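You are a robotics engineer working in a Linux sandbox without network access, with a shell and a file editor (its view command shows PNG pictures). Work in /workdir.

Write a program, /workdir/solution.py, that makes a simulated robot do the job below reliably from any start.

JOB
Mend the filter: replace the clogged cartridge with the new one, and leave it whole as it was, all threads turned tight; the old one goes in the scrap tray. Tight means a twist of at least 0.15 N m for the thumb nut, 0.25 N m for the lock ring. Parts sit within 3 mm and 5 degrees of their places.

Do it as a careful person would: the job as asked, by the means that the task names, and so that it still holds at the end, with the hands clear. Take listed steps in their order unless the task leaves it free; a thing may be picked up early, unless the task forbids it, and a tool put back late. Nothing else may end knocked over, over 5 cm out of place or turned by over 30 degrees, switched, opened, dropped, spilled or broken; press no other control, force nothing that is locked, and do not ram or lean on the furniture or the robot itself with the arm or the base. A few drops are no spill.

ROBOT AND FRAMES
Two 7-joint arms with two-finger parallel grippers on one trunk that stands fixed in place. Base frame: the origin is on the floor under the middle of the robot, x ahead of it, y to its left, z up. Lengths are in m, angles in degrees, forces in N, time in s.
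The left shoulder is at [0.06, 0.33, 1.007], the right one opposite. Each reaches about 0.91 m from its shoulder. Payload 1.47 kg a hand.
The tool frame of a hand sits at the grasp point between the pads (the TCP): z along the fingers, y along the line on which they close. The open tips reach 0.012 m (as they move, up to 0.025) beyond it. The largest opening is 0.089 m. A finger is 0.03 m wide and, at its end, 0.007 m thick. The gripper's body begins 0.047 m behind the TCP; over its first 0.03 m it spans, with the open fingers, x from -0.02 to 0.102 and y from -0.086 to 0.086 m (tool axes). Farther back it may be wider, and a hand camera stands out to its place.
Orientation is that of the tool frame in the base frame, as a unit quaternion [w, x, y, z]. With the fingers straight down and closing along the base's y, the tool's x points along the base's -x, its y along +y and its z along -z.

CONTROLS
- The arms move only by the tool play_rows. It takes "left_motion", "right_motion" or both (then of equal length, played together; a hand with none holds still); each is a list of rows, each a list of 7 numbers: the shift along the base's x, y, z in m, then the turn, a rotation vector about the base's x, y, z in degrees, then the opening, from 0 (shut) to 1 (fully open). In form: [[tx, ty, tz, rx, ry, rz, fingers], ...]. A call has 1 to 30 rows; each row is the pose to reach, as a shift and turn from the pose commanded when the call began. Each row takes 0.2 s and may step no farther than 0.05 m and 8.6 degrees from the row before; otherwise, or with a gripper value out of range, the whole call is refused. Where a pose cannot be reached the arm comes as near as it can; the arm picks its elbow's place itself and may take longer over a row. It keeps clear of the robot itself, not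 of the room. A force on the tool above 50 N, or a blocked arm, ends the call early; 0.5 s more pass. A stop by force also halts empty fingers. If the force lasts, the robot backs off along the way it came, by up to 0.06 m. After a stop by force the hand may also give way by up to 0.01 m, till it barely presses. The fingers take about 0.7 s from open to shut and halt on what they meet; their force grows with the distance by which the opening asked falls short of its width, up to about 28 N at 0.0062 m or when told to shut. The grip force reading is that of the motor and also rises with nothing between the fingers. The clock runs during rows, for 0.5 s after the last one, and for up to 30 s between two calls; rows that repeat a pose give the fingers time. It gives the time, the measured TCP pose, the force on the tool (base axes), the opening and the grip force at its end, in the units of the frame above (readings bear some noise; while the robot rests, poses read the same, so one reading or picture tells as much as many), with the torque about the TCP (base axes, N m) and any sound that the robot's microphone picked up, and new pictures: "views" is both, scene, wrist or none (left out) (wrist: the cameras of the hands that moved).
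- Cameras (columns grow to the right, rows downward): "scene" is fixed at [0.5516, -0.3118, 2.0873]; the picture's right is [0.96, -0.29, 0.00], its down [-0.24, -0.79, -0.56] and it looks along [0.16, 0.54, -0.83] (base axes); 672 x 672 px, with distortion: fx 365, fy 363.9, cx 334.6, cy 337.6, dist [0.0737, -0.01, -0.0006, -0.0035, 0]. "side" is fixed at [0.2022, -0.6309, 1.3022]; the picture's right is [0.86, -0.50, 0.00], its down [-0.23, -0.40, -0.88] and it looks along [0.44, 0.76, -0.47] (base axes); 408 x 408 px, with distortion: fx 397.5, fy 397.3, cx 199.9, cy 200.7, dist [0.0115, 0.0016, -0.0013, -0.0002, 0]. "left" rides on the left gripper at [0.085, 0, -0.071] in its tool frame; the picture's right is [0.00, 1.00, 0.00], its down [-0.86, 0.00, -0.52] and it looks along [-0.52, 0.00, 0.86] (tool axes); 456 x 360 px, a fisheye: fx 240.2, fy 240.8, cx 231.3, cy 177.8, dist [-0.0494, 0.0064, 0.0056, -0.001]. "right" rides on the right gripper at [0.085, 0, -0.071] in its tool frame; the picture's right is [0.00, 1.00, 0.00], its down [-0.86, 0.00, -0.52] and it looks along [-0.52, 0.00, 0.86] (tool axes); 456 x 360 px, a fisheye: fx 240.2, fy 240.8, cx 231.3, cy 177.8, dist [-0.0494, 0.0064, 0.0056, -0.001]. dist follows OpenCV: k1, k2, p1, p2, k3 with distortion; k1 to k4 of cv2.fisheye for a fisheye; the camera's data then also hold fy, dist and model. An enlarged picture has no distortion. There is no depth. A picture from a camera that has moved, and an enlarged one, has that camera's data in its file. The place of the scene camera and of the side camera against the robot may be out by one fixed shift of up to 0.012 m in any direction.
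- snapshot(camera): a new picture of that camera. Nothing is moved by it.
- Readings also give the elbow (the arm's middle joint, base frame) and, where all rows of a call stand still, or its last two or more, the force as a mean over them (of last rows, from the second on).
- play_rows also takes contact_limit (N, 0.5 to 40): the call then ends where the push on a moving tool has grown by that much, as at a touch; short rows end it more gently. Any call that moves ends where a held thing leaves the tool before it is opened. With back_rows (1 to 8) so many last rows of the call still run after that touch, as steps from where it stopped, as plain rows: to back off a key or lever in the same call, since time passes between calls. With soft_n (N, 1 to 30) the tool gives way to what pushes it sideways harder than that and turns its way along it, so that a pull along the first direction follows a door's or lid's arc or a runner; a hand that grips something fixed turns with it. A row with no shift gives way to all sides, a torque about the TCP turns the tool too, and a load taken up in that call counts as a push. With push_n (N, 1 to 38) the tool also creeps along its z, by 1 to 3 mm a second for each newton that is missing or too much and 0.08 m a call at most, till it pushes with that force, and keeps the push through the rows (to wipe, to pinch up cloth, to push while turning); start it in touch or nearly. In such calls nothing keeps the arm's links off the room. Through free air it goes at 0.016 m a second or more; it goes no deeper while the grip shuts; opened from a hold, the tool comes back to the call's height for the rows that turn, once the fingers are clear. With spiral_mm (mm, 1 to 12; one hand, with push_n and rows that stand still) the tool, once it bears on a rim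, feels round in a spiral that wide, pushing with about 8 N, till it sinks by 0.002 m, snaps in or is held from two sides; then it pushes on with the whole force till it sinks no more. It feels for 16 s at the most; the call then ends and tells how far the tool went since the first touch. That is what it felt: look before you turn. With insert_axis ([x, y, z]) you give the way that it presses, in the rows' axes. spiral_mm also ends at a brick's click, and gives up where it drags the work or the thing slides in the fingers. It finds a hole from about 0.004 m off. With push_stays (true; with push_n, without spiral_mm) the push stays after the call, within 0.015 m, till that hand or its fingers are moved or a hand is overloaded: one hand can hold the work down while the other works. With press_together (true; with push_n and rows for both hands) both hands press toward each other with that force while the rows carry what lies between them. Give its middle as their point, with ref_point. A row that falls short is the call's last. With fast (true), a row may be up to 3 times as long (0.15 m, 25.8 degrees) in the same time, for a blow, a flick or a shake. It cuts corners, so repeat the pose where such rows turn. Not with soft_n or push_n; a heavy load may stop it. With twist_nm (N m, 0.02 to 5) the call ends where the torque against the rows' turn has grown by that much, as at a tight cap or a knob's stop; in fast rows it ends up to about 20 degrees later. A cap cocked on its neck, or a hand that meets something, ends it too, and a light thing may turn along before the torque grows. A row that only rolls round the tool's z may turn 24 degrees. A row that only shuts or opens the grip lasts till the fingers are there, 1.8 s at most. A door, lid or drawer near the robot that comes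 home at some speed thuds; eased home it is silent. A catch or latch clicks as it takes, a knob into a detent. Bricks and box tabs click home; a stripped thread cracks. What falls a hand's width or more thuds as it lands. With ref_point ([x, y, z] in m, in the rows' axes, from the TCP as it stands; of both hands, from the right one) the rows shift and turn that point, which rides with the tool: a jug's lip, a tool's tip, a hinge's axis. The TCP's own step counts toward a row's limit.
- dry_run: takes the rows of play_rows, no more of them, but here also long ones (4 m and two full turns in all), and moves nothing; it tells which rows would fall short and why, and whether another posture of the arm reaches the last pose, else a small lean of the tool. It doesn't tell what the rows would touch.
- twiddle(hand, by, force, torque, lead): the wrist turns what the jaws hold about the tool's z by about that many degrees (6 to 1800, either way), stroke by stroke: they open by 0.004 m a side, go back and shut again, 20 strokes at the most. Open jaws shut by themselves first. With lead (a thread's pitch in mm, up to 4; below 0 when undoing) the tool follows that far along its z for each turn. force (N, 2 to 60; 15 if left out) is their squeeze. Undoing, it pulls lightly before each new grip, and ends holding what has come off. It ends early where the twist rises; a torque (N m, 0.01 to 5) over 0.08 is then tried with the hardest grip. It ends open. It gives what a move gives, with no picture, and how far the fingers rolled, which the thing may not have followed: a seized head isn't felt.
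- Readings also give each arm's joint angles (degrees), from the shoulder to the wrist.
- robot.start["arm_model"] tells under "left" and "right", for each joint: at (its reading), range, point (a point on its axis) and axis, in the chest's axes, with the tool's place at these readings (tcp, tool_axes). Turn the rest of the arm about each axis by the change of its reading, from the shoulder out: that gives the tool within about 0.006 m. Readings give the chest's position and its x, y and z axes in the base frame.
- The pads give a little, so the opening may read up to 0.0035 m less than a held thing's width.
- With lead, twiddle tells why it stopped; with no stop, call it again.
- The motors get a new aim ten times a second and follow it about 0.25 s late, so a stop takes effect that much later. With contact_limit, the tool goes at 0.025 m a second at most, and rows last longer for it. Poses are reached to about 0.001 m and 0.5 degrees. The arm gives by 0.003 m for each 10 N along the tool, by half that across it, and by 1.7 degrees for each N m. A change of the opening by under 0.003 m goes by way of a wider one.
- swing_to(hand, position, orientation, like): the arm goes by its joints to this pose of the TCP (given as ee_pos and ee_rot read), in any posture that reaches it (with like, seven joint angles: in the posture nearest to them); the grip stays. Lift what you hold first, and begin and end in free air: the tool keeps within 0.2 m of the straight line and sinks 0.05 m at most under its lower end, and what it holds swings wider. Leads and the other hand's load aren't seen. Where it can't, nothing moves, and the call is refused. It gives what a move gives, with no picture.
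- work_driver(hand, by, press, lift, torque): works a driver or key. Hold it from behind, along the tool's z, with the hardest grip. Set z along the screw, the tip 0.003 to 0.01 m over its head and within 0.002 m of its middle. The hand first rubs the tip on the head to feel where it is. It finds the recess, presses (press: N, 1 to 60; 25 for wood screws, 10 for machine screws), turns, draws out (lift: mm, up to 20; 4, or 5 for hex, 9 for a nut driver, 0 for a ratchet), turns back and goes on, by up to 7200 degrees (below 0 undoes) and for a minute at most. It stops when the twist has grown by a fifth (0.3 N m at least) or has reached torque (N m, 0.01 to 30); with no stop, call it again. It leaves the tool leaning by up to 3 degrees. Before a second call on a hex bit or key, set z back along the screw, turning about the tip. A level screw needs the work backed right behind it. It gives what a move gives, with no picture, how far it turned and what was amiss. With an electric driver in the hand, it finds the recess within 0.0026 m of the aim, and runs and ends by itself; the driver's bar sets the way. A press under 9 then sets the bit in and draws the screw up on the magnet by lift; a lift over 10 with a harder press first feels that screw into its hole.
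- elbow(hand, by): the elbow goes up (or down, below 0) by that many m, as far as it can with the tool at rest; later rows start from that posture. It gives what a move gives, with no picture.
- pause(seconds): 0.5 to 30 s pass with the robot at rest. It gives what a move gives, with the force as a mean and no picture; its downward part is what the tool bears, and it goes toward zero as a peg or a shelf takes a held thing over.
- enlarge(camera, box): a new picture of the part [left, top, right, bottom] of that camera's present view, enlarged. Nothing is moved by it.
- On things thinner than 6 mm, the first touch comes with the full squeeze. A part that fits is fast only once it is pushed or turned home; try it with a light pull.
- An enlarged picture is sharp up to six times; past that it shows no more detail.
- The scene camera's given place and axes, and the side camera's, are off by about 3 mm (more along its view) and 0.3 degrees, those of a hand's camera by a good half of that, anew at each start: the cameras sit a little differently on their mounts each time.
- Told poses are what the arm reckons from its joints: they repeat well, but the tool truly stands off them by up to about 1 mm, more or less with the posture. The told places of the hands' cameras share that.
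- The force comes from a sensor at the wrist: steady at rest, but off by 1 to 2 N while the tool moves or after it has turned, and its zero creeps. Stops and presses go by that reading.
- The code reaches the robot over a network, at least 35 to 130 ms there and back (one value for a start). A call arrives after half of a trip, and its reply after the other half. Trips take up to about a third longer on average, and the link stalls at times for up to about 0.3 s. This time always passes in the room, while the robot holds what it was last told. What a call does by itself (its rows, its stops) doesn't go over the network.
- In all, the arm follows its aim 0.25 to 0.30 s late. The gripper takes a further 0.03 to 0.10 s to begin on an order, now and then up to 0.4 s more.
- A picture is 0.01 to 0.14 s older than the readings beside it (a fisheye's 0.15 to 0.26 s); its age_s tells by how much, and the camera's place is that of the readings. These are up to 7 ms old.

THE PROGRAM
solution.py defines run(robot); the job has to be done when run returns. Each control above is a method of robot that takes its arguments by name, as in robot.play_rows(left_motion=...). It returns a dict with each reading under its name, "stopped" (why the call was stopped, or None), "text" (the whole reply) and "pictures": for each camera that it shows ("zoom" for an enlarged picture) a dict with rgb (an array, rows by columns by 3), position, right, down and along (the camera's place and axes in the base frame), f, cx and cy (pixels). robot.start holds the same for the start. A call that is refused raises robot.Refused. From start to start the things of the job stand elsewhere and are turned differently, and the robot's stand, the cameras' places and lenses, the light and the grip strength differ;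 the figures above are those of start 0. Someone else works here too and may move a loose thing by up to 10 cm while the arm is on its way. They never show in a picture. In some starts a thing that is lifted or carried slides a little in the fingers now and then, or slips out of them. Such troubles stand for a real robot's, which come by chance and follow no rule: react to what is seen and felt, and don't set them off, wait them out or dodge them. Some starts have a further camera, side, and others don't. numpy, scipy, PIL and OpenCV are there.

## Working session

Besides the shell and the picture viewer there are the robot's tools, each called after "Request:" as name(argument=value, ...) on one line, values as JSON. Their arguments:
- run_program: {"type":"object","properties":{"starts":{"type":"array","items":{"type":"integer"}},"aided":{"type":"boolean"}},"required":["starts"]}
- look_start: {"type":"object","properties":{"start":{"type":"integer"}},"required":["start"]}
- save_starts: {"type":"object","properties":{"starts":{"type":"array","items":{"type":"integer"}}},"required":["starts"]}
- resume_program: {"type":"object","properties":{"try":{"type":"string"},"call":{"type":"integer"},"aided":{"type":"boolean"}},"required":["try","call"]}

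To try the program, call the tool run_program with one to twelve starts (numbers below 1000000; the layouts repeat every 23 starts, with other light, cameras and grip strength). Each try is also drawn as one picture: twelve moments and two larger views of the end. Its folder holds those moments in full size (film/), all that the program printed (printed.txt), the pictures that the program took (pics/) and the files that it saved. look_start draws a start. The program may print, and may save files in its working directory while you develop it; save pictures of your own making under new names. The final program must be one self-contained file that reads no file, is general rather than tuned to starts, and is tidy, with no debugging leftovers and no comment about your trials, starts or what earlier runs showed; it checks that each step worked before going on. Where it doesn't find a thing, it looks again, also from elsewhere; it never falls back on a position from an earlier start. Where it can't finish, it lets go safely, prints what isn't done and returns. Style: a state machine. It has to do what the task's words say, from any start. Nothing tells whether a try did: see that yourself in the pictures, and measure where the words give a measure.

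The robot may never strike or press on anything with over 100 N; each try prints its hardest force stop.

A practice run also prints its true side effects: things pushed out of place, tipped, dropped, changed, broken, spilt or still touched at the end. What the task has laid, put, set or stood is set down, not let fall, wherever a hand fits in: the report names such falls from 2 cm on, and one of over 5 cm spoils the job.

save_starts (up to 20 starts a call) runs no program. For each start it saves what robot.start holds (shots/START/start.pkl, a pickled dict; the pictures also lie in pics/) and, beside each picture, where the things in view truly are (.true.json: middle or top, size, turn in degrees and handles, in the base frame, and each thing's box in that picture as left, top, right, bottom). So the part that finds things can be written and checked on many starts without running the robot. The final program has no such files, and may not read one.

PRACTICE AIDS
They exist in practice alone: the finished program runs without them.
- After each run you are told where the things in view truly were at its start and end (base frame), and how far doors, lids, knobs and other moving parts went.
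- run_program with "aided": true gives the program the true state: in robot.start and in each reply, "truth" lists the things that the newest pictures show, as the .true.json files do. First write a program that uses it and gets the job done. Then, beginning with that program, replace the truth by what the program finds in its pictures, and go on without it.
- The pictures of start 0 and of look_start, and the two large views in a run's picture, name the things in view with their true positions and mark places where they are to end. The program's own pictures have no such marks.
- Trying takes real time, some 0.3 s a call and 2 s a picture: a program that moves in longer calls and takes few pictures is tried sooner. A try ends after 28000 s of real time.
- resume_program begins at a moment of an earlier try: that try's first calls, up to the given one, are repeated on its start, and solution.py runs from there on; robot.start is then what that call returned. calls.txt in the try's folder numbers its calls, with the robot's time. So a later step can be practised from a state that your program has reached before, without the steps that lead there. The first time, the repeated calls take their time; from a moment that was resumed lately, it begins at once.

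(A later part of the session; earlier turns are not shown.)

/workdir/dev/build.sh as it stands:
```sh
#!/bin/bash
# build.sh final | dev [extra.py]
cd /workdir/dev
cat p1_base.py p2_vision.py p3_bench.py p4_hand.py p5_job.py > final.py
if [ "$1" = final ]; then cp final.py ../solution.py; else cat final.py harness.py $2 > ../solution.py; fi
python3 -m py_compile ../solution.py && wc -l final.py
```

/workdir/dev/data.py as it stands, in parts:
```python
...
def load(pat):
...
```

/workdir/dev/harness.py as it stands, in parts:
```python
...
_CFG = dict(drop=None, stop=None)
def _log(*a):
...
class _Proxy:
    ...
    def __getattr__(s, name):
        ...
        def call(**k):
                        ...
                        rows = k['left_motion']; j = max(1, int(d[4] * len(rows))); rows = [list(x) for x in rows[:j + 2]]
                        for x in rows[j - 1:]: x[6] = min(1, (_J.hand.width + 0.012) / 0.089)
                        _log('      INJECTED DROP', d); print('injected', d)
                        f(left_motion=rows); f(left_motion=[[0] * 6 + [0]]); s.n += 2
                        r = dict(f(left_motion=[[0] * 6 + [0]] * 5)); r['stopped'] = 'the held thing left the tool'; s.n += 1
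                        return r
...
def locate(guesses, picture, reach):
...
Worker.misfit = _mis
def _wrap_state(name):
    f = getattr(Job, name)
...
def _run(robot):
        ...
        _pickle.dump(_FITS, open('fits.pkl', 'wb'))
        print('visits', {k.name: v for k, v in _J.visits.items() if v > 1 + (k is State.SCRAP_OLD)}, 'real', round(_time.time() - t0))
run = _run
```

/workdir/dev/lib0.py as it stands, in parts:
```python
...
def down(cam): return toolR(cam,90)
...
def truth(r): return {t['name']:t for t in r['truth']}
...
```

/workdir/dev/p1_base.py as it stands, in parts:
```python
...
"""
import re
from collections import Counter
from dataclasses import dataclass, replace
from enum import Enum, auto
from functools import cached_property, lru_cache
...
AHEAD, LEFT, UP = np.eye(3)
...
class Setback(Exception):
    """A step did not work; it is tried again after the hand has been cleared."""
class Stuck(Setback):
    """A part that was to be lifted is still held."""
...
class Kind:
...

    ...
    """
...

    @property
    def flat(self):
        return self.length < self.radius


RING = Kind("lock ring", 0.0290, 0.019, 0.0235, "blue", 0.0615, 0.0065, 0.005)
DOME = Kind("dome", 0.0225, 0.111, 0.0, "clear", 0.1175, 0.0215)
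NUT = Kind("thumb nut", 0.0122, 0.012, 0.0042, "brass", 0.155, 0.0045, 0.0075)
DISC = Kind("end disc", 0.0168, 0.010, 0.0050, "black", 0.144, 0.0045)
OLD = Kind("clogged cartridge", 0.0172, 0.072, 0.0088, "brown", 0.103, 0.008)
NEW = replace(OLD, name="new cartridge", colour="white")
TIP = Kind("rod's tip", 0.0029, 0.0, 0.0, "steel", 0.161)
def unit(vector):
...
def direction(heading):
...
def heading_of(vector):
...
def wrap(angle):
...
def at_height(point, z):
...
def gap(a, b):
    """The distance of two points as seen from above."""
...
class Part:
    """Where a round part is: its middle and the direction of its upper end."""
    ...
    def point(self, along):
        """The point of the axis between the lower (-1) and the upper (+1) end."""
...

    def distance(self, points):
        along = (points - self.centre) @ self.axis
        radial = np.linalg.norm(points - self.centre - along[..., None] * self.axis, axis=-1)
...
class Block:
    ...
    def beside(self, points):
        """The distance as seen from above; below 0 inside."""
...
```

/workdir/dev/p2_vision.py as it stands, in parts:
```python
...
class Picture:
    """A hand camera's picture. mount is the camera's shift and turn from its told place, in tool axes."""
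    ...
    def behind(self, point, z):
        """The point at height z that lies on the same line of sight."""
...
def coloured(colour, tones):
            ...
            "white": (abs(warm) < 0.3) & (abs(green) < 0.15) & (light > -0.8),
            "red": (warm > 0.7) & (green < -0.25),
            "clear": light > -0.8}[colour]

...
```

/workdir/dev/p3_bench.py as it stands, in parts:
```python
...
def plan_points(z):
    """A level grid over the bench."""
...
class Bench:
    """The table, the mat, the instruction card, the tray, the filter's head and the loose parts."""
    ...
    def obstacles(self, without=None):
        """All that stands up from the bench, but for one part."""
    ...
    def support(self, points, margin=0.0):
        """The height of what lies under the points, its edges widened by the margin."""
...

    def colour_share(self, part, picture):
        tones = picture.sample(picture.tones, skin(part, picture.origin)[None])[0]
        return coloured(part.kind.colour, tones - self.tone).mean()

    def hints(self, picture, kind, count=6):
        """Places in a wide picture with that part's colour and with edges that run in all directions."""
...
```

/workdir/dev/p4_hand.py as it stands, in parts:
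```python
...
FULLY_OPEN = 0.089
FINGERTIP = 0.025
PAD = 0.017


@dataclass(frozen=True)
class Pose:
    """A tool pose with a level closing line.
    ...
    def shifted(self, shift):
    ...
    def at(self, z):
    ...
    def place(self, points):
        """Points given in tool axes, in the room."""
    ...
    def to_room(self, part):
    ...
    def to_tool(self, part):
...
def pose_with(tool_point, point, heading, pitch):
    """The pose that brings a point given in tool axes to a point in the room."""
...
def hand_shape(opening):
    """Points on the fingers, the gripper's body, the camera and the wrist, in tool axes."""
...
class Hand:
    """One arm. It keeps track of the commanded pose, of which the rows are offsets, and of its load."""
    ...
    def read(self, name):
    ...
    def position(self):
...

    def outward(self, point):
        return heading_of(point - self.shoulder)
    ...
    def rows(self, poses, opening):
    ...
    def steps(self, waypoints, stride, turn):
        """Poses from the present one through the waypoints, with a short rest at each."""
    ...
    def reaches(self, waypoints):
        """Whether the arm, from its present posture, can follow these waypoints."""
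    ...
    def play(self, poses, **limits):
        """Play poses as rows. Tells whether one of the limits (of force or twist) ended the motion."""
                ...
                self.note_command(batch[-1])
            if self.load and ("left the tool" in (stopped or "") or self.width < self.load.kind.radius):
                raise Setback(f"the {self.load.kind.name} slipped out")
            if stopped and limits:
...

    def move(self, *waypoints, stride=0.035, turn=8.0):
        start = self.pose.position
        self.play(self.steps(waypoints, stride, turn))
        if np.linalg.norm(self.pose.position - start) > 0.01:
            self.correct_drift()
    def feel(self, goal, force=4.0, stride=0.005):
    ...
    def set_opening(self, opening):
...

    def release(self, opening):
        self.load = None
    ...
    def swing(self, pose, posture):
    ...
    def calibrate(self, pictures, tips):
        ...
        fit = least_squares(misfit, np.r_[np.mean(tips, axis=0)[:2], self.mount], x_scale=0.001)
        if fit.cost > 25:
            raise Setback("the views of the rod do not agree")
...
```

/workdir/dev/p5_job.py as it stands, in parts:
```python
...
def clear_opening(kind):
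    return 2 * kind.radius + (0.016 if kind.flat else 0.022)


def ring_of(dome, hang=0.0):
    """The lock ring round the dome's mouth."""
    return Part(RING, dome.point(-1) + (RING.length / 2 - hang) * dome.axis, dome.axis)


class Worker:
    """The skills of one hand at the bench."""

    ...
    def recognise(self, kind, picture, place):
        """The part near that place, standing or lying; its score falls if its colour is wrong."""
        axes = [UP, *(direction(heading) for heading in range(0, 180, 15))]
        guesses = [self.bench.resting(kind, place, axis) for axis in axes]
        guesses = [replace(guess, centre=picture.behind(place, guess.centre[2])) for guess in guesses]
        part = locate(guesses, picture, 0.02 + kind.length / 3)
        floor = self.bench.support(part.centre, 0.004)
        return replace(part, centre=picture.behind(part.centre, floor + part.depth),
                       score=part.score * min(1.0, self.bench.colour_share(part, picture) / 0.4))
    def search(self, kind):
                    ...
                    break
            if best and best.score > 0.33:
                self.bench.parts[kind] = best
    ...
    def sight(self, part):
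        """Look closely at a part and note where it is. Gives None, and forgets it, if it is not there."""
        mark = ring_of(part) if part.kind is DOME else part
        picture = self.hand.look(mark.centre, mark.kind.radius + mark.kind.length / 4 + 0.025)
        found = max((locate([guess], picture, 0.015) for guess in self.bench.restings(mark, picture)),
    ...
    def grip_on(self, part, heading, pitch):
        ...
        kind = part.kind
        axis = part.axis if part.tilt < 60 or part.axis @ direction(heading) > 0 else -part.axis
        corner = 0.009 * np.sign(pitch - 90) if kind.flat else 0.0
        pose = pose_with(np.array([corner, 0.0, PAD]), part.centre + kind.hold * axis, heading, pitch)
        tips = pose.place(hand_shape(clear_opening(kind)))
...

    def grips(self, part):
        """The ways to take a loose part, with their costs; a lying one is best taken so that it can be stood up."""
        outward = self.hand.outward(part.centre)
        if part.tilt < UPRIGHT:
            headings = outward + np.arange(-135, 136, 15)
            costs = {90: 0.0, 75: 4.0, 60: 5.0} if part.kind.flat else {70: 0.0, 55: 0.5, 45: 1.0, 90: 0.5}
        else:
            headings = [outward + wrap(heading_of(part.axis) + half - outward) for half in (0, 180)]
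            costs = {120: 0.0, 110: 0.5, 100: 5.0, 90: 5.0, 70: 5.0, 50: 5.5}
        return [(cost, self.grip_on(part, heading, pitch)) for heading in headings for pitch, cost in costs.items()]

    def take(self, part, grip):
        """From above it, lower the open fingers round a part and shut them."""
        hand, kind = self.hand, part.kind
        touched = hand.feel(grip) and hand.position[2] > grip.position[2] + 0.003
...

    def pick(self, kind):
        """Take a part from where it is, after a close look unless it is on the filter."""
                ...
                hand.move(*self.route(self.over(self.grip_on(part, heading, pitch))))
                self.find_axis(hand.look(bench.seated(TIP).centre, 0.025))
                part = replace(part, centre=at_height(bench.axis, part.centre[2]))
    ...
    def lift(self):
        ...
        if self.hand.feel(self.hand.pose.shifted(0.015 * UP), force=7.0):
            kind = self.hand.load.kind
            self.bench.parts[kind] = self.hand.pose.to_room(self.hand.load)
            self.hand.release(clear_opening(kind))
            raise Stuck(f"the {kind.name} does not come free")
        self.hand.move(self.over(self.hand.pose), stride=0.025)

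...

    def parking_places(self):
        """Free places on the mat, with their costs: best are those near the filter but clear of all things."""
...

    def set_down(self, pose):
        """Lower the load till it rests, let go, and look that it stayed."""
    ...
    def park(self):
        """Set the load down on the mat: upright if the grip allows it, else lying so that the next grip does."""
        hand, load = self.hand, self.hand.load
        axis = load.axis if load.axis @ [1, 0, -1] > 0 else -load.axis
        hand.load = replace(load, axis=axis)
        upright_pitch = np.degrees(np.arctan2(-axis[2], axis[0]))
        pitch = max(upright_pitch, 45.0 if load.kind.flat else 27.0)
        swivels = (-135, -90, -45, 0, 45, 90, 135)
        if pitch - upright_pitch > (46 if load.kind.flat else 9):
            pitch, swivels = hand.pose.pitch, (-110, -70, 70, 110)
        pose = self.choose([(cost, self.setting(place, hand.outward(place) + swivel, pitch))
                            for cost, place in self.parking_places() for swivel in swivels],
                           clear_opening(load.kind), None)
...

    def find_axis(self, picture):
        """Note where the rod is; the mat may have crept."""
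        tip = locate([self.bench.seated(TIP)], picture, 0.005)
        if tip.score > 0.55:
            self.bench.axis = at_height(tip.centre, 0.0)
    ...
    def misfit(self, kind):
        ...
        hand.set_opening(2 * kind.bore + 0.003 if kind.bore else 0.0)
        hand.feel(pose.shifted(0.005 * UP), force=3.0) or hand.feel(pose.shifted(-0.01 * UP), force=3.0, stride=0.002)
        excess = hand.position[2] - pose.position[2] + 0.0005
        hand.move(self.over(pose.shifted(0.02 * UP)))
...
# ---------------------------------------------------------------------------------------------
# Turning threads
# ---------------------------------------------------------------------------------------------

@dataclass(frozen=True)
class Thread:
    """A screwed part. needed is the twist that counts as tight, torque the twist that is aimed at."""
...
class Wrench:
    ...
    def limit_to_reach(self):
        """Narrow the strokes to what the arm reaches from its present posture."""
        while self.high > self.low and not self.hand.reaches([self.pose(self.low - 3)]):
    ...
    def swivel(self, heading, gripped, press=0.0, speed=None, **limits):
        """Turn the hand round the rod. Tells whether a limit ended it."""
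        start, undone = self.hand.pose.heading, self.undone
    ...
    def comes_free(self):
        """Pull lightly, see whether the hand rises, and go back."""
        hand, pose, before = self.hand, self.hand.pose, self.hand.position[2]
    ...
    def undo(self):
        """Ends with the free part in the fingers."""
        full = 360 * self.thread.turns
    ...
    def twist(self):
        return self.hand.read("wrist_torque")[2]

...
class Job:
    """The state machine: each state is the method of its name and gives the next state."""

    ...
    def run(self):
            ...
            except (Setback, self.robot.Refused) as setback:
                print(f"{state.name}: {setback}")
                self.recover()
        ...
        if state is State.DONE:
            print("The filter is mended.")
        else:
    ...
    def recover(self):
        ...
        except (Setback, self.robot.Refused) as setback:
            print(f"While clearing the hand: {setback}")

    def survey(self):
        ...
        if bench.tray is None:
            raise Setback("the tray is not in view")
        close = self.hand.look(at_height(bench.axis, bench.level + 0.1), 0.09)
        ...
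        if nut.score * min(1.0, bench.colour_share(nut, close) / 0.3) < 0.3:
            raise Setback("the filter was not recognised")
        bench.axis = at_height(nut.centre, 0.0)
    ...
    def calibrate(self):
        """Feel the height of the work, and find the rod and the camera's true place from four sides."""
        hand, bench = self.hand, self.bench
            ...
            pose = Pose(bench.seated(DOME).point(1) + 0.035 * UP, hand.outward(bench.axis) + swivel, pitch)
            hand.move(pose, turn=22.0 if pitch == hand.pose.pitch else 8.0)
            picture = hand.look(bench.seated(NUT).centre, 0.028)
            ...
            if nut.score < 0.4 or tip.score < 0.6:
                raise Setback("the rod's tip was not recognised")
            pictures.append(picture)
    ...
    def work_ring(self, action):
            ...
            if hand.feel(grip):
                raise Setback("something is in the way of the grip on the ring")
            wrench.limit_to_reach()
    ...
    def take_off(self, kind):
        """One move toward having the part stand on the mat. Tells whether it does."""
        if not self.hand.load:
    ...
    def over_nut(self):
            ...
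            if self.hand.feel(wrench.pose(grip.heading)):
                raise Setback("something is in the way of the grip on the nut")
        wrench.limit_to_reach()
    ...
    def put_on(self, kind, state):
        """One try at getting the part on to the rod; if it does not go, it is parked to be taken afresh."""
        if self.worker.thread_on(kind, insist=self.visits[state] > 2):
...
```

View /workdir/v/a.jpg

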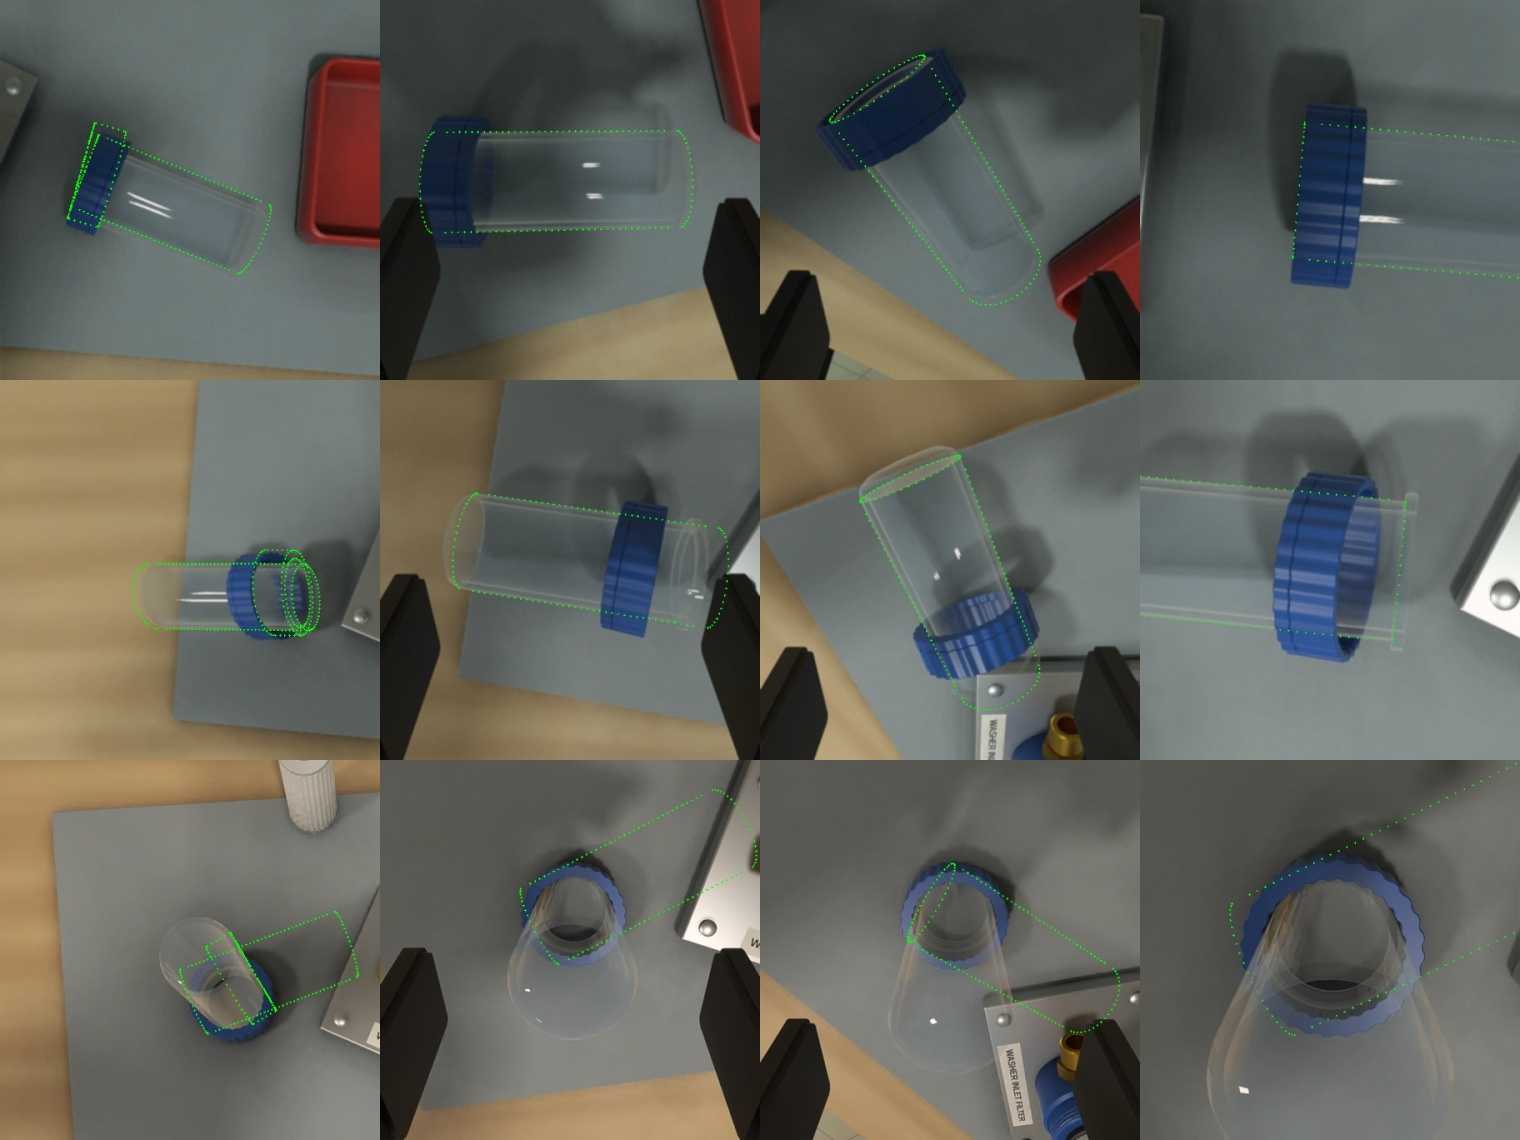

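```bash
cd /workdir; python3 - <<'E'
def sub(f, old, new, n=1):
    s=open(f).read(); assert s.count(old)>=1, (f, old); open(f,'w').write(s.replace(old,new) if n==0 else s.replace(old,new,n))
f='dev/p1_base.py'
sub(f,'0.0, "clear",','0.0, "blue",')
sub(f,'''    def distance(self, points):
        along =''','''    def flipped(self):
        return replace(self, axis=-self.axis)

    def distance(self, points):
        along =''')
sub(f,'''@dataclass
class Block:''','''def ring_of(dome, hang=0.0):
    """The lock ring round the dome's mouth, or that much below."""
    return Part(RING, dome.point(-1) + (RING.length / 2 - hang) * dome.axis, dome.axis)


@dataclass
class Block:''')
s=open(f).read().rstrip('\n')+'\n\n\n'; open(f,'w').write(s)
f='dev/p2_vision.py'
sub(f,'''(green < -0.25),
            "clear": light > -0.8}[colour]''','''(green < -0.25)}[colour]''')
s=open(f).read().strip('\n')+'\n\n\n'; open(f,'w').write(s)
f='dev/p3_bench.py'
sub(f,'''    def colour_share(self, part, picture):
''','''    def colour_share(self, part, picture):
        """How much of a part shows its colour. The clear dome is told by the ring, which may have slid up it."""
        if part.kind is DOME:
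            return max(self.colour_share(ring_of(part, -slide), picture) for slide in (0.0, 0.015, 0.03))
''')
f='dev/p4_hand.py'
sub(f,'''    def move(self, *waypoints, stride=0.035, turn=8.0):
        start = self.pose.position
        self.play(self.steps(waypoints, stride, turn))
''','''    def move(self, *waypoints, stride=0.035, turn=8.0):
        start = self.pose.position
        self.play(self.steps(waypoints, min(stride, CARRYING_STRIDE) if self.load else stride, turn))
''')
sub(f,'PAD = 0.017\n','PAD = 0.017\nCARRYING_STRIDE = 0.016\n')
f='dev/p5_job.py'
sub(f,'''def ring_of(dome, hang=0.0):
    """The lock ring round the dome's mouth."""
    return Part(RING, dome.point(-1) + (RING.length / 2 - hang) * dome.axis, dome.axis)


''','')
sub(f,'''        axes = [UP, *(direction(heading) for heading in range(0, 180, 15))]
''','''        axes = [UP, *(direction(heading) for heading in np.arange(0, 180, min(15, 0.8 / kind.length)))]
''')
sub(f,'''        floor = self.bench.support(part.centre, 0.004)
''','''        if part.tilt > UPRIGHT:
            part = max(part, part.flipped(), key=lambda way: self.bench.colour_share(way, picture))
        floor = self.bench.support(part.centre, 0.004)
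''')
sub(f,'mark = ring_of(part) if part.kind is DOME else part\n','mark = ring_of(part) if part.kind is DOME and part.tilt < UPRIGHT else part\n')
sub(f,'''        axis = part.axis if part.tilt < 60 or part.axis @ direction(heading) > 0 else -part.axis
        corner =''','''        if part.tilt > 60 and kind is not DOME and part.axis @ direction(heading) < 0:
            part = part.flipped()
        corner =''')
sub(f,'part.centre + kind.hold * axis, heading, pitch)','part.centre + kind.hold * part.axis, heading, pitch)')
s=open(f).read()
a=s.index('    def grips(self'); b=s.index('    def take(self')
s=s[:a]+'''    def grips(self, part):
        """The ways to take a loose part, with their costs; a lying one is best taken so that it can be stood up."""
        outward = self.hand.outward(part.centre)
        if part.tilt < UPRIGHT:
            headings = dict.fromkeys(outward + np.arange(-135, 136, 15), 0.0)
            pitches = {90: 0.0, 75: 4.0, 60: 5.0} if part.kind.flat else {70: 0.0, 55: 0.5, 90: 0.5, 45: 1.0, 30: 2.0}
        else:
            ahead = outward + wrap(heading_of(part.axis) - outward)
            headings = {ahead: 0.0, outward + wrap(ahead + 180 - outward): 5.0 * (part.kind is DOME)}
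            pitches = {120: 0.0, 110: 0.5, 100: 5.0, 90: 5.0, 70: 5.0, 50: 5.5}
        return [(headings[heading] + pitches[pitch], self.grip_on(part, heading, pitch))
                for heading, pitch in product(headings, pitches)]

'''+s[b:]
a=s.index('    def parking_places(self'); b=s.index('    def set_down(self')
s=s[:a]+'''    def parking_places(self, pitch):
        """Free places on the mat, with their costs: best are those near the filter but clear of all things."""
        bench = self.bench
        places = plan_points(bench.level + 0.005)[::8, ::8].reshape(-1, 3)
        places = places[(bench.mat.beside(places) < -0.035) & (bench.tray.beside(places) > 0.04)]
        room = np.min([solid.distance(places) for solid in bench.obstacles()], axis=0)
        plate, edge = bench.plate.beside(places), -bench.mat.beside(places)
        spare = 0.64 + 0.2 * np.cos(np.radians(pitch)) - np.linalg.norm((places - self.hand.shoulder)[:, :2], axis=1)
        shortfalls = np.maximum(0, [0.1 - room, 0.06 - edge, 0.11 - edge, 0.06 - plate, -spare])
        costs = [30, 30, 6, 30, 40] @ shortfalls + 3 * np.linalg.norm(places - bench.axis, axis=1)
        return [(costs[i], places[i]) for i in np.argsort(costs) if room[i] > 0.04 and plate[i] > 0.035][:40]

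'''+s[b:]
open(f,'w').write(s)
sub(f,'''        hand, load = self.hand, self.hand.load
        axis = load.axis if load.axis @ [1, 0, -1] > 0 else -load.axis
        hand.load = replace(load, axis=axis)
        upright_pitch = np.degrees(np.arctan2(-axis[2], axis[0]))
        pitch = max(upright_pitch, 45.0 if load.kind.flat else 27.0)
        swivels = (-135, -90, -45, 0, 45, 90, 135)
        if pitch - upright_pitch > (46 if load.kind.flat else 9):
''','''        hand, load = self.hand, self.hand.load
        if load.kind is not DOME and load.axis[0] < load.axis[2]:
            hand.load = load = load.flipped()
        upright_pitch = np.degrees(np.arctan2(-load.axis[2], load.axis[0]))
        pitch = np.clip(upright_pitch, 45.0 if load.kind.flat else 27.0, 120.0)
        swivels = (-135, -90, -45, 0, 45, 90, 135)
        if abs(pitch - upright_pitch) > (46 if load.kind.flat else 12):
''')
sub(f,'self.parking_places() for','self.parking_places(pitch) for')
sub(f,'hand.move(pose, turn=22.0 if','hand.move(pose, pose, turn=22.0 if')
E
cat > dev/x2.py <<'E'
def _undo_ring(self):
    def action(w):
        w.regrip(w.high); out = []
        for i in range(38):
            w.swivel(w.hand.pose.heading - 1.0, gripped=True); out.append(f"{w.twist():.2f}")
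            if 'heard' in w.hand.reply['text']: out.append('HEARD')
            if w.twist() > 2.0: break
        print(' '.join(out), _P.truth.get('lock ring'))
        w.regrip(w.low); out = []
        for i in range(45):
            w.swivel(w.hand.pose.heading + 1.0, gripped=True); out.append(f"{w.twist():.2f}")
        print(' '.join(out))
    self.work_ring(action); raise KeyboardInterrupt
Job.undo_ring = _undo_ring
E
dev/build.sh dev dev/x2.py 2>/dev/null; dev/build.sh dev x2.py
cat > dev/t6.py <<'E'
import sys; sys.path.insert(0,'/workdir/dev')
from showfit import *
import time
np.set_printoptions(precision=1,suppress=True)
for s in (10,11,6,7):
    P=pickle.load(open(f'/workdir/runs/016_start{s}/drop.pkl','rb')); D=P['D']
    pics=[Picture(d['data'],d['tool'],d['mount']) for d in D]
    B=Bench(pics[0]); vars(B).update(P['bench']); T=D[0]['truth']; rc=np.array(T['lock ring']['centre']); dc=np.array(T['filter dome']['centre'])
    H=list(B.hints(pics[0],DOME)); print(s,'hints',[int(1000*gap(pics[0].behind(h,rc[2]),rc)) for h in H])
    w=Worker(None,B); t=time.time(); dome=w.recognise(DOME,pics[1],H[0])
    print(' dome',1000*(dome.centre-dc),round(dome.tilt),round(heading_of(dome.axis)),round(heading_of(dc-rc)),round(dome.score,2),round(time.time()-t,1), round(B.colour_share(dome,pics[1]),2))
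E
python3 dev/t6.py
```

```text
1478 final.py
1478 final.py
10 hints [17, 31, 36, 164, 117]
 dome [ 4.6  3.5 -2.7] 91 -113 -112 0.46 5.0 0.82
11 hints [13, 38, 53, 135, 33, 61]
 dome [-0.6  7.1 -2.8] 89 93 88 0.38 6.6 0.54
6 hints [13, 49]
 dome [ 1.7  1.9 -0.4] 0 0 90 0.43 5.8 0.8
7 hints [9, 51, 123, 172, 52]
 dome [-2.2 -1.2  0.2] 0 0 0 0.57 6.2 0.79
```

Request:
run_program(starts=[22], aided=true)

```text
start 22: the program ran to its end; ended at 163 s after 119 calls; force stops 0; side effects: none; picture: runs/017_start22/film.png
truly, at the start (base frame, m): filter head middle [0.629, 0.237, 0.829], turned -68.0 degrees; new cartridge middle [0.666, 0.435, 0.785], turned -76.0 degrees; end disc middle [0.629, 0.237, 0.893], turned -68.0 degrees; filter dome middle [0.629, 0.237, 0.866], turned -68.0 degrees; thumb nut middle [0.629, 0.237, 0.904], turned -68.0 degrees; lock ring middle [0.629, 0.237, 0.81], turned -68.0 degrees; clogged cartridge middle [0.629, 0.237, 0.852], turned -68.0 degrees; filter scrap top [0.644, -0.106, 0.753], turned -90.0 degrees; scrap tray middle [0.644, -0.106, 0.764], turned -90.0 degrees
truly, at the end (base frame, m): filter head middle [0.628, 0.238, 0.829], turned -69.0 degrees; new cartridge middle [0.666, 0.435, 0.785], turned -76.0 degrees; end disc middle [0.628, 0.238, 0.893], turned -69.0 degrees; filter dome middle [0.628, 0.238, 0.866], turned -71.0 degrees; thumb nut middle [0.628, 0.238, 0.904], turned -69.0 degrees; lock ring middle [0.628, 0.238, 0.811], turned -42.0 degrees; clogged cartridge middle [0.628, 0.238, 0.852], turned -69.0 degrees; filter scrap top [0.643, -0.106, 0.753], turned -90.0 degrees; filter board middle [0.645, 0.134, 0.744], turned -90.0 degrees; filter leaflet middle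 [0.912, 0.065, 0.873], turned -90.0 degrees; scrap tray middle [0.643, -0.106, 0.764], turned -90.0 degrees
0.24 0.33 0.29 0.22 0.30 0.53 0.47 0.59 0.62 0.79 0.71 0.52 0.75 0.84 0.82 0.77 0.72 0.70 0.74 0.54 0.52 0.63 0.65 0.59 0.46 0.39 0.31 0.45 0.33 0.75 0.78 0.87 0.51 0.83 0.94 0.86 1.02 0.90 {'name': 'lock ring', 'centre': [0.628, 0.238, 0.81], 'size': [0.059, 0.059, 0.019], 'yaw': -82.0, 'tilt': 0, 'foot_top_z': [0.801, 0.82]}
0.64 0.28 0.84 -0.85 -1.00 0.60 -1.00 -0.56 -0.89 -0.39 -0.69 -0.61 -0.34 -0.37 -0.31 -0.17 -0.29 -0.23 -0.08 -0.03 -0.10 -0.02 0.00 -0.02 0.04 0.00 -0.01 0.04 -0.02 -0.01 0.00 0.07 0.02 -0.03 -0.07 0.01 -0.02 0.06 0.00 -0.02 -0.01 -0.01 -0.05 0.04 -0.05
visits {} real 513
```

```bash
cd /workdir; python3 - <<'E'
f='dev/p5_job.py'
s=open(f).read()
a=s.index('# Turning threads'); a=s.rindex('# -----',0,a)
open('dev/p5_work.py','w').write(s[:a])
E
rm dev/p5_job.py
cat > dev/p6_job.py <<'E'
# ---------------------------------------------------------------------------------------------
# Turning threads
# ---------------------------------------------------------------------------------------------

class Wrench:
    """The hand on a screwed part, turning it stroke by stroke between a low and a high heading."""

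    kind: Kind
    whole: float      # the thread's length in degrees
    needed: float     # the twist that counts as tight, N m
    wanted: float     # the twist that is aimed at, N m
    pitch: float      # the hand's
    depth: float      # how far beyond the TCP the part is held
    speed: float      # degrees a row

    def __init__(self, worker):
        self.worker, self.hand, self.bench = worker, worker.hand, worker.bench
        self.undone = self.low = self.high = 0.0

    def part(self, turn=0.0):
        """Where the part is, or would be after a further turn."""
        return self.bench.seated(self.kind, self.kind.travel * np.clip((self.undone + turn) / self.whole, 0, 1.05))

    def pose(self, heading, turn=0.0):
        return pose_with(self.depth * UP, self.part(turn).centre + self.kind.hold * UP, heading, self.pitch)

    def limit_to_reach(self):
        """Narrow the strokes to what the arm reaches from its present posture."""
        while self.high > self.low and not self.hand.reaches([self.pose(self.low - 3)]):
            self.low += 5
        while self.high > self.low and not self.hand.reaches([self.pose(self.high + 3)]):
            self.high -= 5
        if self.high - self.low < 20:
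            raise Setback(f"there is no room to turn the {self.kind.name}")

    def swivel(self, heading, gripped, press=0.0, pace=1.0, **limits):
        """Turn the hand round the rod. Tells whether a limit ended it."""
        start = self.hand.pose.heading
        turns = np.linspace(0, heading - start, int(abs(heading - start) / (pace * self.speed)) + 2)
        poses = [self.pose(start + turn, gripped * turn).shifted(-press * UP) for turn in turns]
        stopped = self.hand.play([*poses, poses[-1]], **limits)
        self.undone += gripped * (self.hand.pose.heading - start)
        return stopped

    def regrip(self, heading):
        self.hand.release(clear_opening(self.kind))
        self.swivel(heading, gripped=False)
        if not self.hand.shut_on(self.kind):
            raise Setback(f"the fingers missed the {self.kind.name}")

    def comes_free(self):
        """Pull lightly, see whether the hand rises, and go back."""
        hand, pose, before = self.hand, self.hand.pose, self.hand.position[2]
        hand.move(pose.shifted(0.003 * UP))
        rise = hand.position[2] - before
        hand.move(pose)
        return rise > 0.0014

    def undo(self):
        """Ends with the free part in the fingers."""
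        most = self.undone + 1.5 * self.whole
        while self.undone < most:
            self.regrip(self.low)
            if self.swivel(self.high, gripped=True, twist_nm=1.5):
                raise Setback(f"the {self.kind.name} does not turn")
            if self.undone > self.whole - 30 and self.comes_free():
                return
        raise Setback(f"the {self.kind.name} does not come off")

    @property
    def twist(self):
        return self.hand.read("wrist_torque")[2]

    def snug(self):
        """Turn on in small steps, to the wanted twist or till the fingers slip. Tells whether it is tight.

        The sensor's zero creeps, so the twist is taken against its reading once the fingers have opened.
        """
        firm, slack = [], 0
        while self.hand.pose.heading > self.low - 3 and slack < 4:
            self.swivel(self.hand.pose.heading - 2, gripped=True)
            firm = [*firm, self.twist] if self.twist > 1.35 * self.needed else []
            slack = slack + 1 if self.twist < 0.4 * self.needed else 0
            if self.twist > self.wanted or len(firm) > 10:
                self.hand.release(clear_opening(self.kind))
                return max(firm) - self.twist > 1.35 * self.needed
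        return False

    def tighten(self):
        """Screw the part home; the first strokes press it on to the thread's start. Tells whether it got tight."""
        least = min(self.undone, 0.0) - 0.6 * self.whole
        while self.undone > least:
            if self.hand.opening > 0 or self.hand.pose.heading < self.low + 10:
                self.regrip(self.high)
            press = 0.0007 if self.undone > self.whole - 300 else 0.0
            pace = 0.5 if self.undone < self.high - self.low + 40 else 1.0
            if self.swivel(self.low, True, press, pace, twist_nm=0.7 * self.needed + 0.03) and self.snug():
                return True
        return False

    @property
    def cocked(self):
        """Whether the part went tight well short of its thread's end."""
        return self.undone > 300


class NutWrench(Wrench):
    """The thumb nut is turned from above, by rolling the wrist."""

    kind, whole, needed, wanted = NUT, 2160.0, 0.15, 0.32
    pitch, depth, speed = 90.0, PAD, 22.0

    def approach(self):
        hand, worker, outward = self.hand, self.worker, self.hand.outward(self.bench.axis)
        if not hand.load:
            hand.set_opening(clear_opening(NUT))
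            hand.move(*worker.route(worker.over(self.pose(outward))))
            worker.find_axis()
            if hand.feel(self.pose(outward)):
                raise Setback("something is in the way of the grip on the nut")
        self.low, self.high = outward - 135, outward + 135
        self.limit_to_reach()


class RingWrench(Wrench):
    """The lock ring is turned from the side, as the dome stands too tall for the fingers to reach down."""

    kind, whole, needed, wanted = RING, 720.0, 0.25, 0.52
    pitch, depth, speed = 10.0, 0.006, 8.0

    def limit_to_free_side(self):
        """Let the strokes cover the headings at which the hand, lying low, clears the things round the filter."""
        outward = self.hand.outward(self.bench.axis)
        loose = [solid for solid in self.bench.obstacles() if not self.bench.on_filter(solid)]

        def is_free(heading):
            points = self.pose(heading).place(hand_shape(clear_opening(RING)))
            return min(solid.distance(points).min() for solid in loose) > 0.012

        runs = [list(run) for free, run in groupby(outward + np.arange(-20, 61, 5), is_free) if free]
        if not runs:
            raise Setback("there is no room beside the filter")
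        self.low, *_, self.high = 2 * max(runs, key=len)

    @contextmanager
    def applied(self):
        """Bring the hand to the ring, and afterwards back to working from above."""
        hand = self.hand
        self.limit_to_free_side()
        grip = self.pose((self.low + self.high) / 2)
        aloft = grip.shifted(-0.1 * direction(grip.heading)).at(ALOFT - 0.01)
        self.worker.withdraw()
        hand.set_opening(clear_opening(RING))
        hand.swing(aloft, FROM_THE_SIDE)
        try:
            hand.move(self.worker.over(grip), grip.shifted(0.04 * UP), stride=0.025)
            if hand.feel(grip):
                raise Setback("something is in the way of the grip on the ring")
            self.limit_to_reach()
            yield self
        finally:
            hand.release(clear_opening(RING))
            hand.move(self.worker.over(hand.pose), aloft, stride=0.025)
            hand.swing(Pose(at_height(self.bench.axis - 0.06 * AHEAD, ALOFT), hand.outward(self.bench.axis), 70.0),
                       OVER_HAND)


# ---------------------------------------------------------------------------------------------
# The job
# ---------------------------------------------------------------------------------------------

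class State(Enum):
    SURVEY = auto()
    CALIBRATE = auto()
    UNDO_RING = auto()
    PARK_DOME = auto()
    UNDO_NUT = auto()
    PARK_NUT = auto()
    PARK_DISC = auto()
    SCRAP_OLD = auto()
    FIT_NEW = auto()
    FIT_DISC = auto()
    FIT_NUT = auto()
    TIGHTEN_NUT = auto()
    FIT_DOME = auto()
    TIGHTEN_RING = auto()
    CHECK = auto()
    DONE = auto()


MOST_VISITS = 10
WHEN_STUCK = {State.PARK_DOME: State.UNDO_RING, State.PARK_NUT: State.UNDO_NUT,
              State.FIT_NUT: State.TIGHTEN_NUT, State.FIT_DOME: State.TIGHTEN_RING}
GOALS = {OLD: "putting the clogged cartridge in the scrap tray", NEW: "fitting the new cartridge",
         DISC: "putting the end disc back", NUT: "tightening the thumb nut",
         DOME: "putting the dome back", RING: "tightening the lock ring"}


class Job:
    """The state machine: each state is the method of its name and gives the next state."""

    def __init__(self, robot):
        self.robot = robot
        self.hand, self.other_hand = Hand(robot, "left"), Hand(robot, "right")
        self.bench = self.worker = self.nut_wrench = self.ring_wrench = None
        self.visits = Counter()
        self.finished = set()

    def run(self):
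        state = State.SURVEY
        while state is not State.DONE and self.visits[state] < MOST_VISITS:
            self.visits[state] += 1
            try:
                state = getattr(self, state.name.lower())()
            except (Setback, self.robot.Refused) as setback:
                print(f"{state.name}: {setback}")
                self.attempt(self.clear_hand)
                if isinstance(setback, Stuck):
                    state = WHEN_STUCK.get(state, state)
        if state is State.DONE:
            print("The filter is mended.")
        else:
            self.attempt(self.let_go)
            missing = [words for kind, words in GOALS.items() if kind not in self.finished]
            print(f"Gave up at {state.name}. Not done:", "; ".join(missing) or "the final check")

    def attempt(self, action):
        try:
            action()
        except (Setback, self.robot.Refused) as setback:
            print(f"While clearing the hand: {setback}")
            if self.hand.has_lost_load:
                self.attempt(action)

    def clear_hand(self):
        """Empty the hand and bring it up clear of the work. What slipped out over the rod is sought there first."""
        hand, bench = self.hand, self.bench
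        if hand.has_lost_load:
            lost = hand.pose.to_room(hand.load)
            if gap(lost.centre, bench.axis) < 0.035:
                bench.parts[lost.kind] = bench.seated(lost.kind, lost.kind.travel)
            hand.release(clear_opening(lost.kind))
        if not hand.load and hand.opening == 0:
            hand.release(hand.width + 0.016)
        if self.worker:
            hand.move(self.worker.over(hand.pose), stride=0.02)
        if hand.load:
            self.worker.park()

    def let_go(self):
        """Lower what is still held till it rests, open the fingers and draw back."""
        hand = self.hand
        if hand.load:
            hand.feel(hand.pose.at(self.bench.level), force=3.0)
            hand.release(clear_opening(hand.load.kind))
        if self.worker:
            self.worker.withdraw()

    def survey(self):
        """Find the mat, the card, the tray, the filter and the new cartridge."""
        self.other_hand.move(replace(self.other_hand.pose, position=RIGHT_REST))
        self.hand.swing(OVERVIEWS[(self.visits[State.SURVEY] - 1) % len(OVERVIEWS)], OVER_HAND)
        picture = self.hand.snapshot()
        bench = Bench(picture)
        if bench.tray is None:
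            raise Setback("the tray is not in view")
        close = self.hand.look(at_height(bench.axis, bench.level + 0.1), 0.09)
        nut = locate([bench.seated(NUT)], close, 0.045)
        if nut.score * min(1.0, bench.colour_share(nut, close) / 0.3) < 0.3:
            raise Setback("the filter was not recognised")
        bench.axis = at_height(nut.centre, 0.0)
        bench.find_plate(picture)
        self.bench, self.worker = bench, Worker(self.hand, bench)
        self.nut_wrench, self.ring_wrench = NutWrench(self.worker), RingWrench(self.worker)
        self.worker.search(NEW)
        return State.CALIBRATE

    def calibrate(self):
        """Feel the height of the work, and find the rod and the camera's true place from four sides."""
        hand, bench = self.hand, self.bench
        excess = self.worker.misfit(DOME)
        if abs(excess) > 0.008:
            print("The dome is not where it was seen.")
            self.worker.withdraw()
            return State.SURVEY
        bench.level += excess
        hand.set_opening(FULLY_OPEN)
        pictures, tips = [], []
        for swivel, pitch in ((0, 90), (110, 90), (-110, 90), (0, 60)):
            pose = Pose(bench.seated(DOME).point(1) + 0.035 * UP, hand.outward(bench.axis) + swivel, pitch)
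            hand.move(pose, pose, turn=22.0 if pitch == hand.pose.pitch else 8.0)
            picture = hand.look(bench.seated(NUT).centre, 0.028)
            nut = locate([bench.seated(NUT)], picture, 0.012)
            tip = locate([Part(TIP, nut.point(1), UP)], picture, 0.0016)
            if nut.score < 0.4 or tip.score < 0.6:
                raise Setback("the rod's tip was not recognised")
            pictures.append(picture)
            tips.append(tip.centre)
        bench.axis = hand.calibrate(pictures, tips)
        bench.parts.update({kind: bench.seated(kind) for kind in (DOME, NUT, DISC, OLD)})
        return State.UNDO_RING

    def undo_ring(self):
        self.finished -= {DOME, RING}
        with self.ring_wrench.applied() as wrench:
            wrench.undo()
        return State.PARK_DOME

    def take_off(self, kind):
        """One move toward having the part stand on the mat. Tells whether it does."""
        if not self.hand.load:
            self.worker.pick(kind)
        self.worker.lift()
        self.worker.park()
        return kind in self.bench.parts and self.bench.parts[kind].tilt < UPRIGHT

    def park_dome(self):
        if not self.take_off(DOME):
            return State.PARK_DOME
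        return State.FIT_DOME if NUT in self.finished else State.UNDO_NUT

    def undo_nut(self):
        self.nut_wrench.approach()
        self.nut_wrench.undo()
        self.worker.note_grip(self.nut_wrench.part())
        return State.PARK_NUT

    def park_nut(self):
        if not self.take_off(NUT):
            return State.PARK_NUT
        return State.FIT_NUT if DISC in self.finished else State.PARK_DISC

    def park_disc(self):
        return State.SCRAP_OLD if self.take_off(DISC) else State.PARK_DISC

    def is_scrapped(self):
        old = self.bench.parts.get(OLD) or self.worker.search(OLD)
        return self.bench.tray.beside(old.centre) < -0.012

    def scrap_old(self):
        """If the clogged cartridge is off the filter but keeps giving trouble, the filter is closed first."""
        if self.visits[State.SCRAP_OLD] > MOST_VISITS / 2 and OLD not in self.bench.parts and RING not in self.finished:
            return State.FIT_NEW
        if not self.is_scrapped():
            self.worker.pick(OLD)
            self.worker.lift()
            self.worker.scrap()
            if not self.is_scrapped():
                return State.SCRAP_OLD
        self.finished.add(OLD)
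        return State.CHECK if RING in self.finished else State.FIT_NEW

    def put_on(self, kind, state):
        """One try at getting the part on to the rod; if it does not go, it is parked to be taken afresh."""
        if self.worker.thread_on(kind, insist=self.visits[state] > 4):
            return True
        self.worker.park()
        return False

    def fit(self, kind, state, following):
        if not self.put_on(kind, state):
            return state
        self.worker.leave_on_filter(kind)
        self.finished.add(kind)
        return following

    def fit_new(self):
        return self.fit(NEW, State.FIT_NEW, State.FIT_DISC)

    def fit_disc(self):
        return self.fit(DISC, State.FIT_DISC, State.FIT_NUT)

    def fit_nut(self):
        if not self.put_on(NUT, State.FIT_NUT):
            return State.FIT_NUT
        self.nut_wrench.undone = NutWrench.whole
        return State.TIGHTEN_NUT

    def tighten_nut(self):
        wrench = self.nut_wrench
        wrench.approach()
        if not wrench.tighten():
            print("The thumb nut does not get tight; it is put on anew.")
            self.clear_hand()
            self.bench.parts[NUT] = self.bench.seated(NUT, NUT.travel)
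            return State.FIT_NUT
        if wrench.cocked:
            print("The thumb nut went tight too soon; it is undone again.")
            return State.UNDO_NUT
        self.worker.leave_on_filter(NUT)
        self.finished.add(NUT)
        return State.FIT_DOME

    def fit_dome(self):
        following = self.fit(DOME, State.FIT_DOME, State.TIGHTEN_RING)
        self.ring_wrench.undone = RingWrench.whole
        return following

    def tighten_ring(self):
        with self.ring_wrench.applied() as wrench:
            tight = wrench.tighten()
        if not tight:
            print("The lock ring does not get tight; the dome is put on anew.")
            return State.FIT_DOME
        if wrench.cocked:
            print("The lock ring went tight too soon; it is undone again.")
            return State.UNDO_RING
        self.finished |= {DOME, RING}
        return State.CHECK

    def check(self):
        """Feel that the dome is down, see that the clogged cartridge is still in the tray, and draw back."""
        if abs(self.worker.misfit(DOME)) > 0.002:
            print("The dome is not in its seat; the ring is undone again.")
            return State.UNDO_RING
        self.worker.overview()
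        if OLD in self.bench.parts:
            self.worker.sight(self.bench.parts[OLD])
        self.finished.discard(OLD)
        if not self.is_scrapped():
            return State.SCRAP_OLD
        self.finished.add(OLD)
        return State.DONE


def run(robot):
    Job(robot).run()
E
sed -i 's/p5_job.py/p5_work.py p6_job.py/' dev/build.sh
python3 - <<'E'
def sub(f, old, new, n=1):
    s=open(f).read(); assert s.count(old)>=1, (f, old); open(f,'w').write(s.replace(old,new) if n==0 else s.replace(old,new,n))
sub('dev/p1_base.py','import re\nfrom collections import Counter\n','from collections import Counter\nfrom contextlib import contextmanager\n')
f='dev/p4_hand.py'
sub(f,'''    def outward(self, point):''','''    @property
    def has_lost_load(self):
        return self.load is not None and self.width < self.load.kind.radius

    def outward(self, point):''')
sub(f,'''            if self.load and ("left the tool" in (stopped or "") or self.width < self.load.kind.radius):
''','''            if self.load and "left the tool" in (stopped or ""):
                self.reply = self.robot.pause(seconds=1.0)
            if self.has_lost_load:
''')
sub(f,'''    def release(self, opening):''','''    def shut_on(self, kind):
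        """Shut the fingers. Tells whether they hold something as wide as that part."""
        self.set_opening(0.0)
        return abs(self.width - 2 * kind.radius + 0.001) < 0.004

    def release(self, opening):''')
sub(f,'fit.cost > 25','fit.cost > 60')
f='dev/p5_work.py'
sub(f,'(0.016 if kind.flat else 0.022)','(0.016 if kind in (NUT, DISC) else 0.02)')
s=open(f).read()
a=s.index('    def take(self'); b=s.index('    def pick(self')
s=s[:a]+'''    def note_grip(self, part):
        """The part is now the hand's load; the fingers have brought it to their middle."""
        load = self.hand.pose.to_tool(part)
        self.hand.load = replace(load, centre=load.centre * [1, 0, 1], axis=unit(load.axis * [1, 0, 1]))
        self.bench.parts.pop(part.kind, None)

    def take(self, part, grip):
        """From above it, lower the open fingers round a part and shut them."""
        hand = self.hand
        blocked = hand.feel(grip) and hand.position[2] > grip.position[2] + 0.003
        if blocked or not hand.shut_on(part.kind):
            self.bench.parts.pop(part.kind, None)
            hand.set_opening(clear_opening(part.kind))
            raise Setback(f"the fingers missed the {part.kind.name}")
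        self.note_grip(part)

'''+s[b:]
open(f,'w').write(s)
sub(f,"self.find_axis(hand.look(bench.seated(TIP).centre, 0.025))","self.find_axis()")
sub(f,'''    def find_axis(self, picture):
        """Note where the rod is; the mat may have crept."""
        tip = locate([self.bench.seated(TIP)], picture, 0.005)
''','''    def find_axis(self, picture=None):
        """Note where the rod is; the filter may have crept."""
        tip = self.bench.seated(TIP)
        tip = locate([tip], picture or self.hand.look(tip.centre, 0.025), 0.005)
''')
sub(f,'''            kind = self.hand.load.kind
            self.bench.parts[kind] = self.hand.pose.to_room(self.hand.load)
            self.hand.release(clear_opening(kind))
            raise Stuck(f"the {kind.name} does not come free")
''','''            part = self.bench.parts[self.hand.load.kind] = self.hand.pose.to_room(self.hand.load)
            self.hand.release(clear_opening(part.kind))
            raise (Stuck if self.bench.on_filter(part) else Setback)(f"the {part.kind.name} does not come free")
''')
sub(f,'best.score > 0.33','best.score > 0.3')
sub(f,'''        hand.feel(pose.shifted(0.005 * UP), force=3.0) or hand.feel(pose.shifted(-0.01 * UP), force=3.0, stride=0.002)
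''','''        if not hand.feel(pose.shifted(0.005 * UP), force=3.0):
            hand.feel(pose.shifted(-0.01 * UP), force=3.0, stride=0.002)
''')
f='dev/harness.py'
sub(f,"if v > 1 + (k is State.SCRAP_OLD)}","if v > 1}")
sub(f,"def _wrap_state(name):",'''_ls = least_squares
def least_squares(*a, **k):
    r = _ls(*a, **k); _log('      COST', round(r.cost, 1)); return r
_snug = Wrench.snug
def _sn(self):
    r = _snug(self); _log('      SNUG', self.kind.name, r, 'undone', round(self.undone)); return r
Wrench.snug = _sn
def _wrap_state(name):''')
sub(f,"r = dict(f(left_motion=[[0] * 6 + [0]] * 5)); r['stopped']","r = dict(f(left_motion=[[0] * 6 + [0]] * 3)); r['stopped']")
sub(f,"for x in rows[j - 1:]: x[6]","for x in rows[max(0, len(rows) - 3):]: x[6]")
E
cat > dev/x3.py <<'E'
import random as _random
def _setup(robot):
    rnd = _random.Random(str(robot.start['left_ee_pos']) + str(robot.start['pictures']['left']['rgb'].sum()))
    out = [(s, 'move', 'set_down', 1, rnd.uniform(.22, .65)) for s in ('park_dome', 'park_nut', 'park_disc', 'scrap_old')] + [('scrap_old', 'move', 'scrap', 1, rnd.uniform(.2, .9))]
    back = [(s, 'move', w, 1, rnd.uniform(.3, .95)) for s in ('fit_new', 'fit_disc', 'fit_nut', 'fit_dome') for w in ('lift', 'thread_on')]
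    _CFG['drop'] = rnd.sample(out, 1) + rnd.sample(back, 2)
_CFG['setup'] = _setup
E
dev/build.sh dev x3.py; python3 -c "
exec(open('/workdir/solution.py').read())"
```

```text
1554 final.py
```

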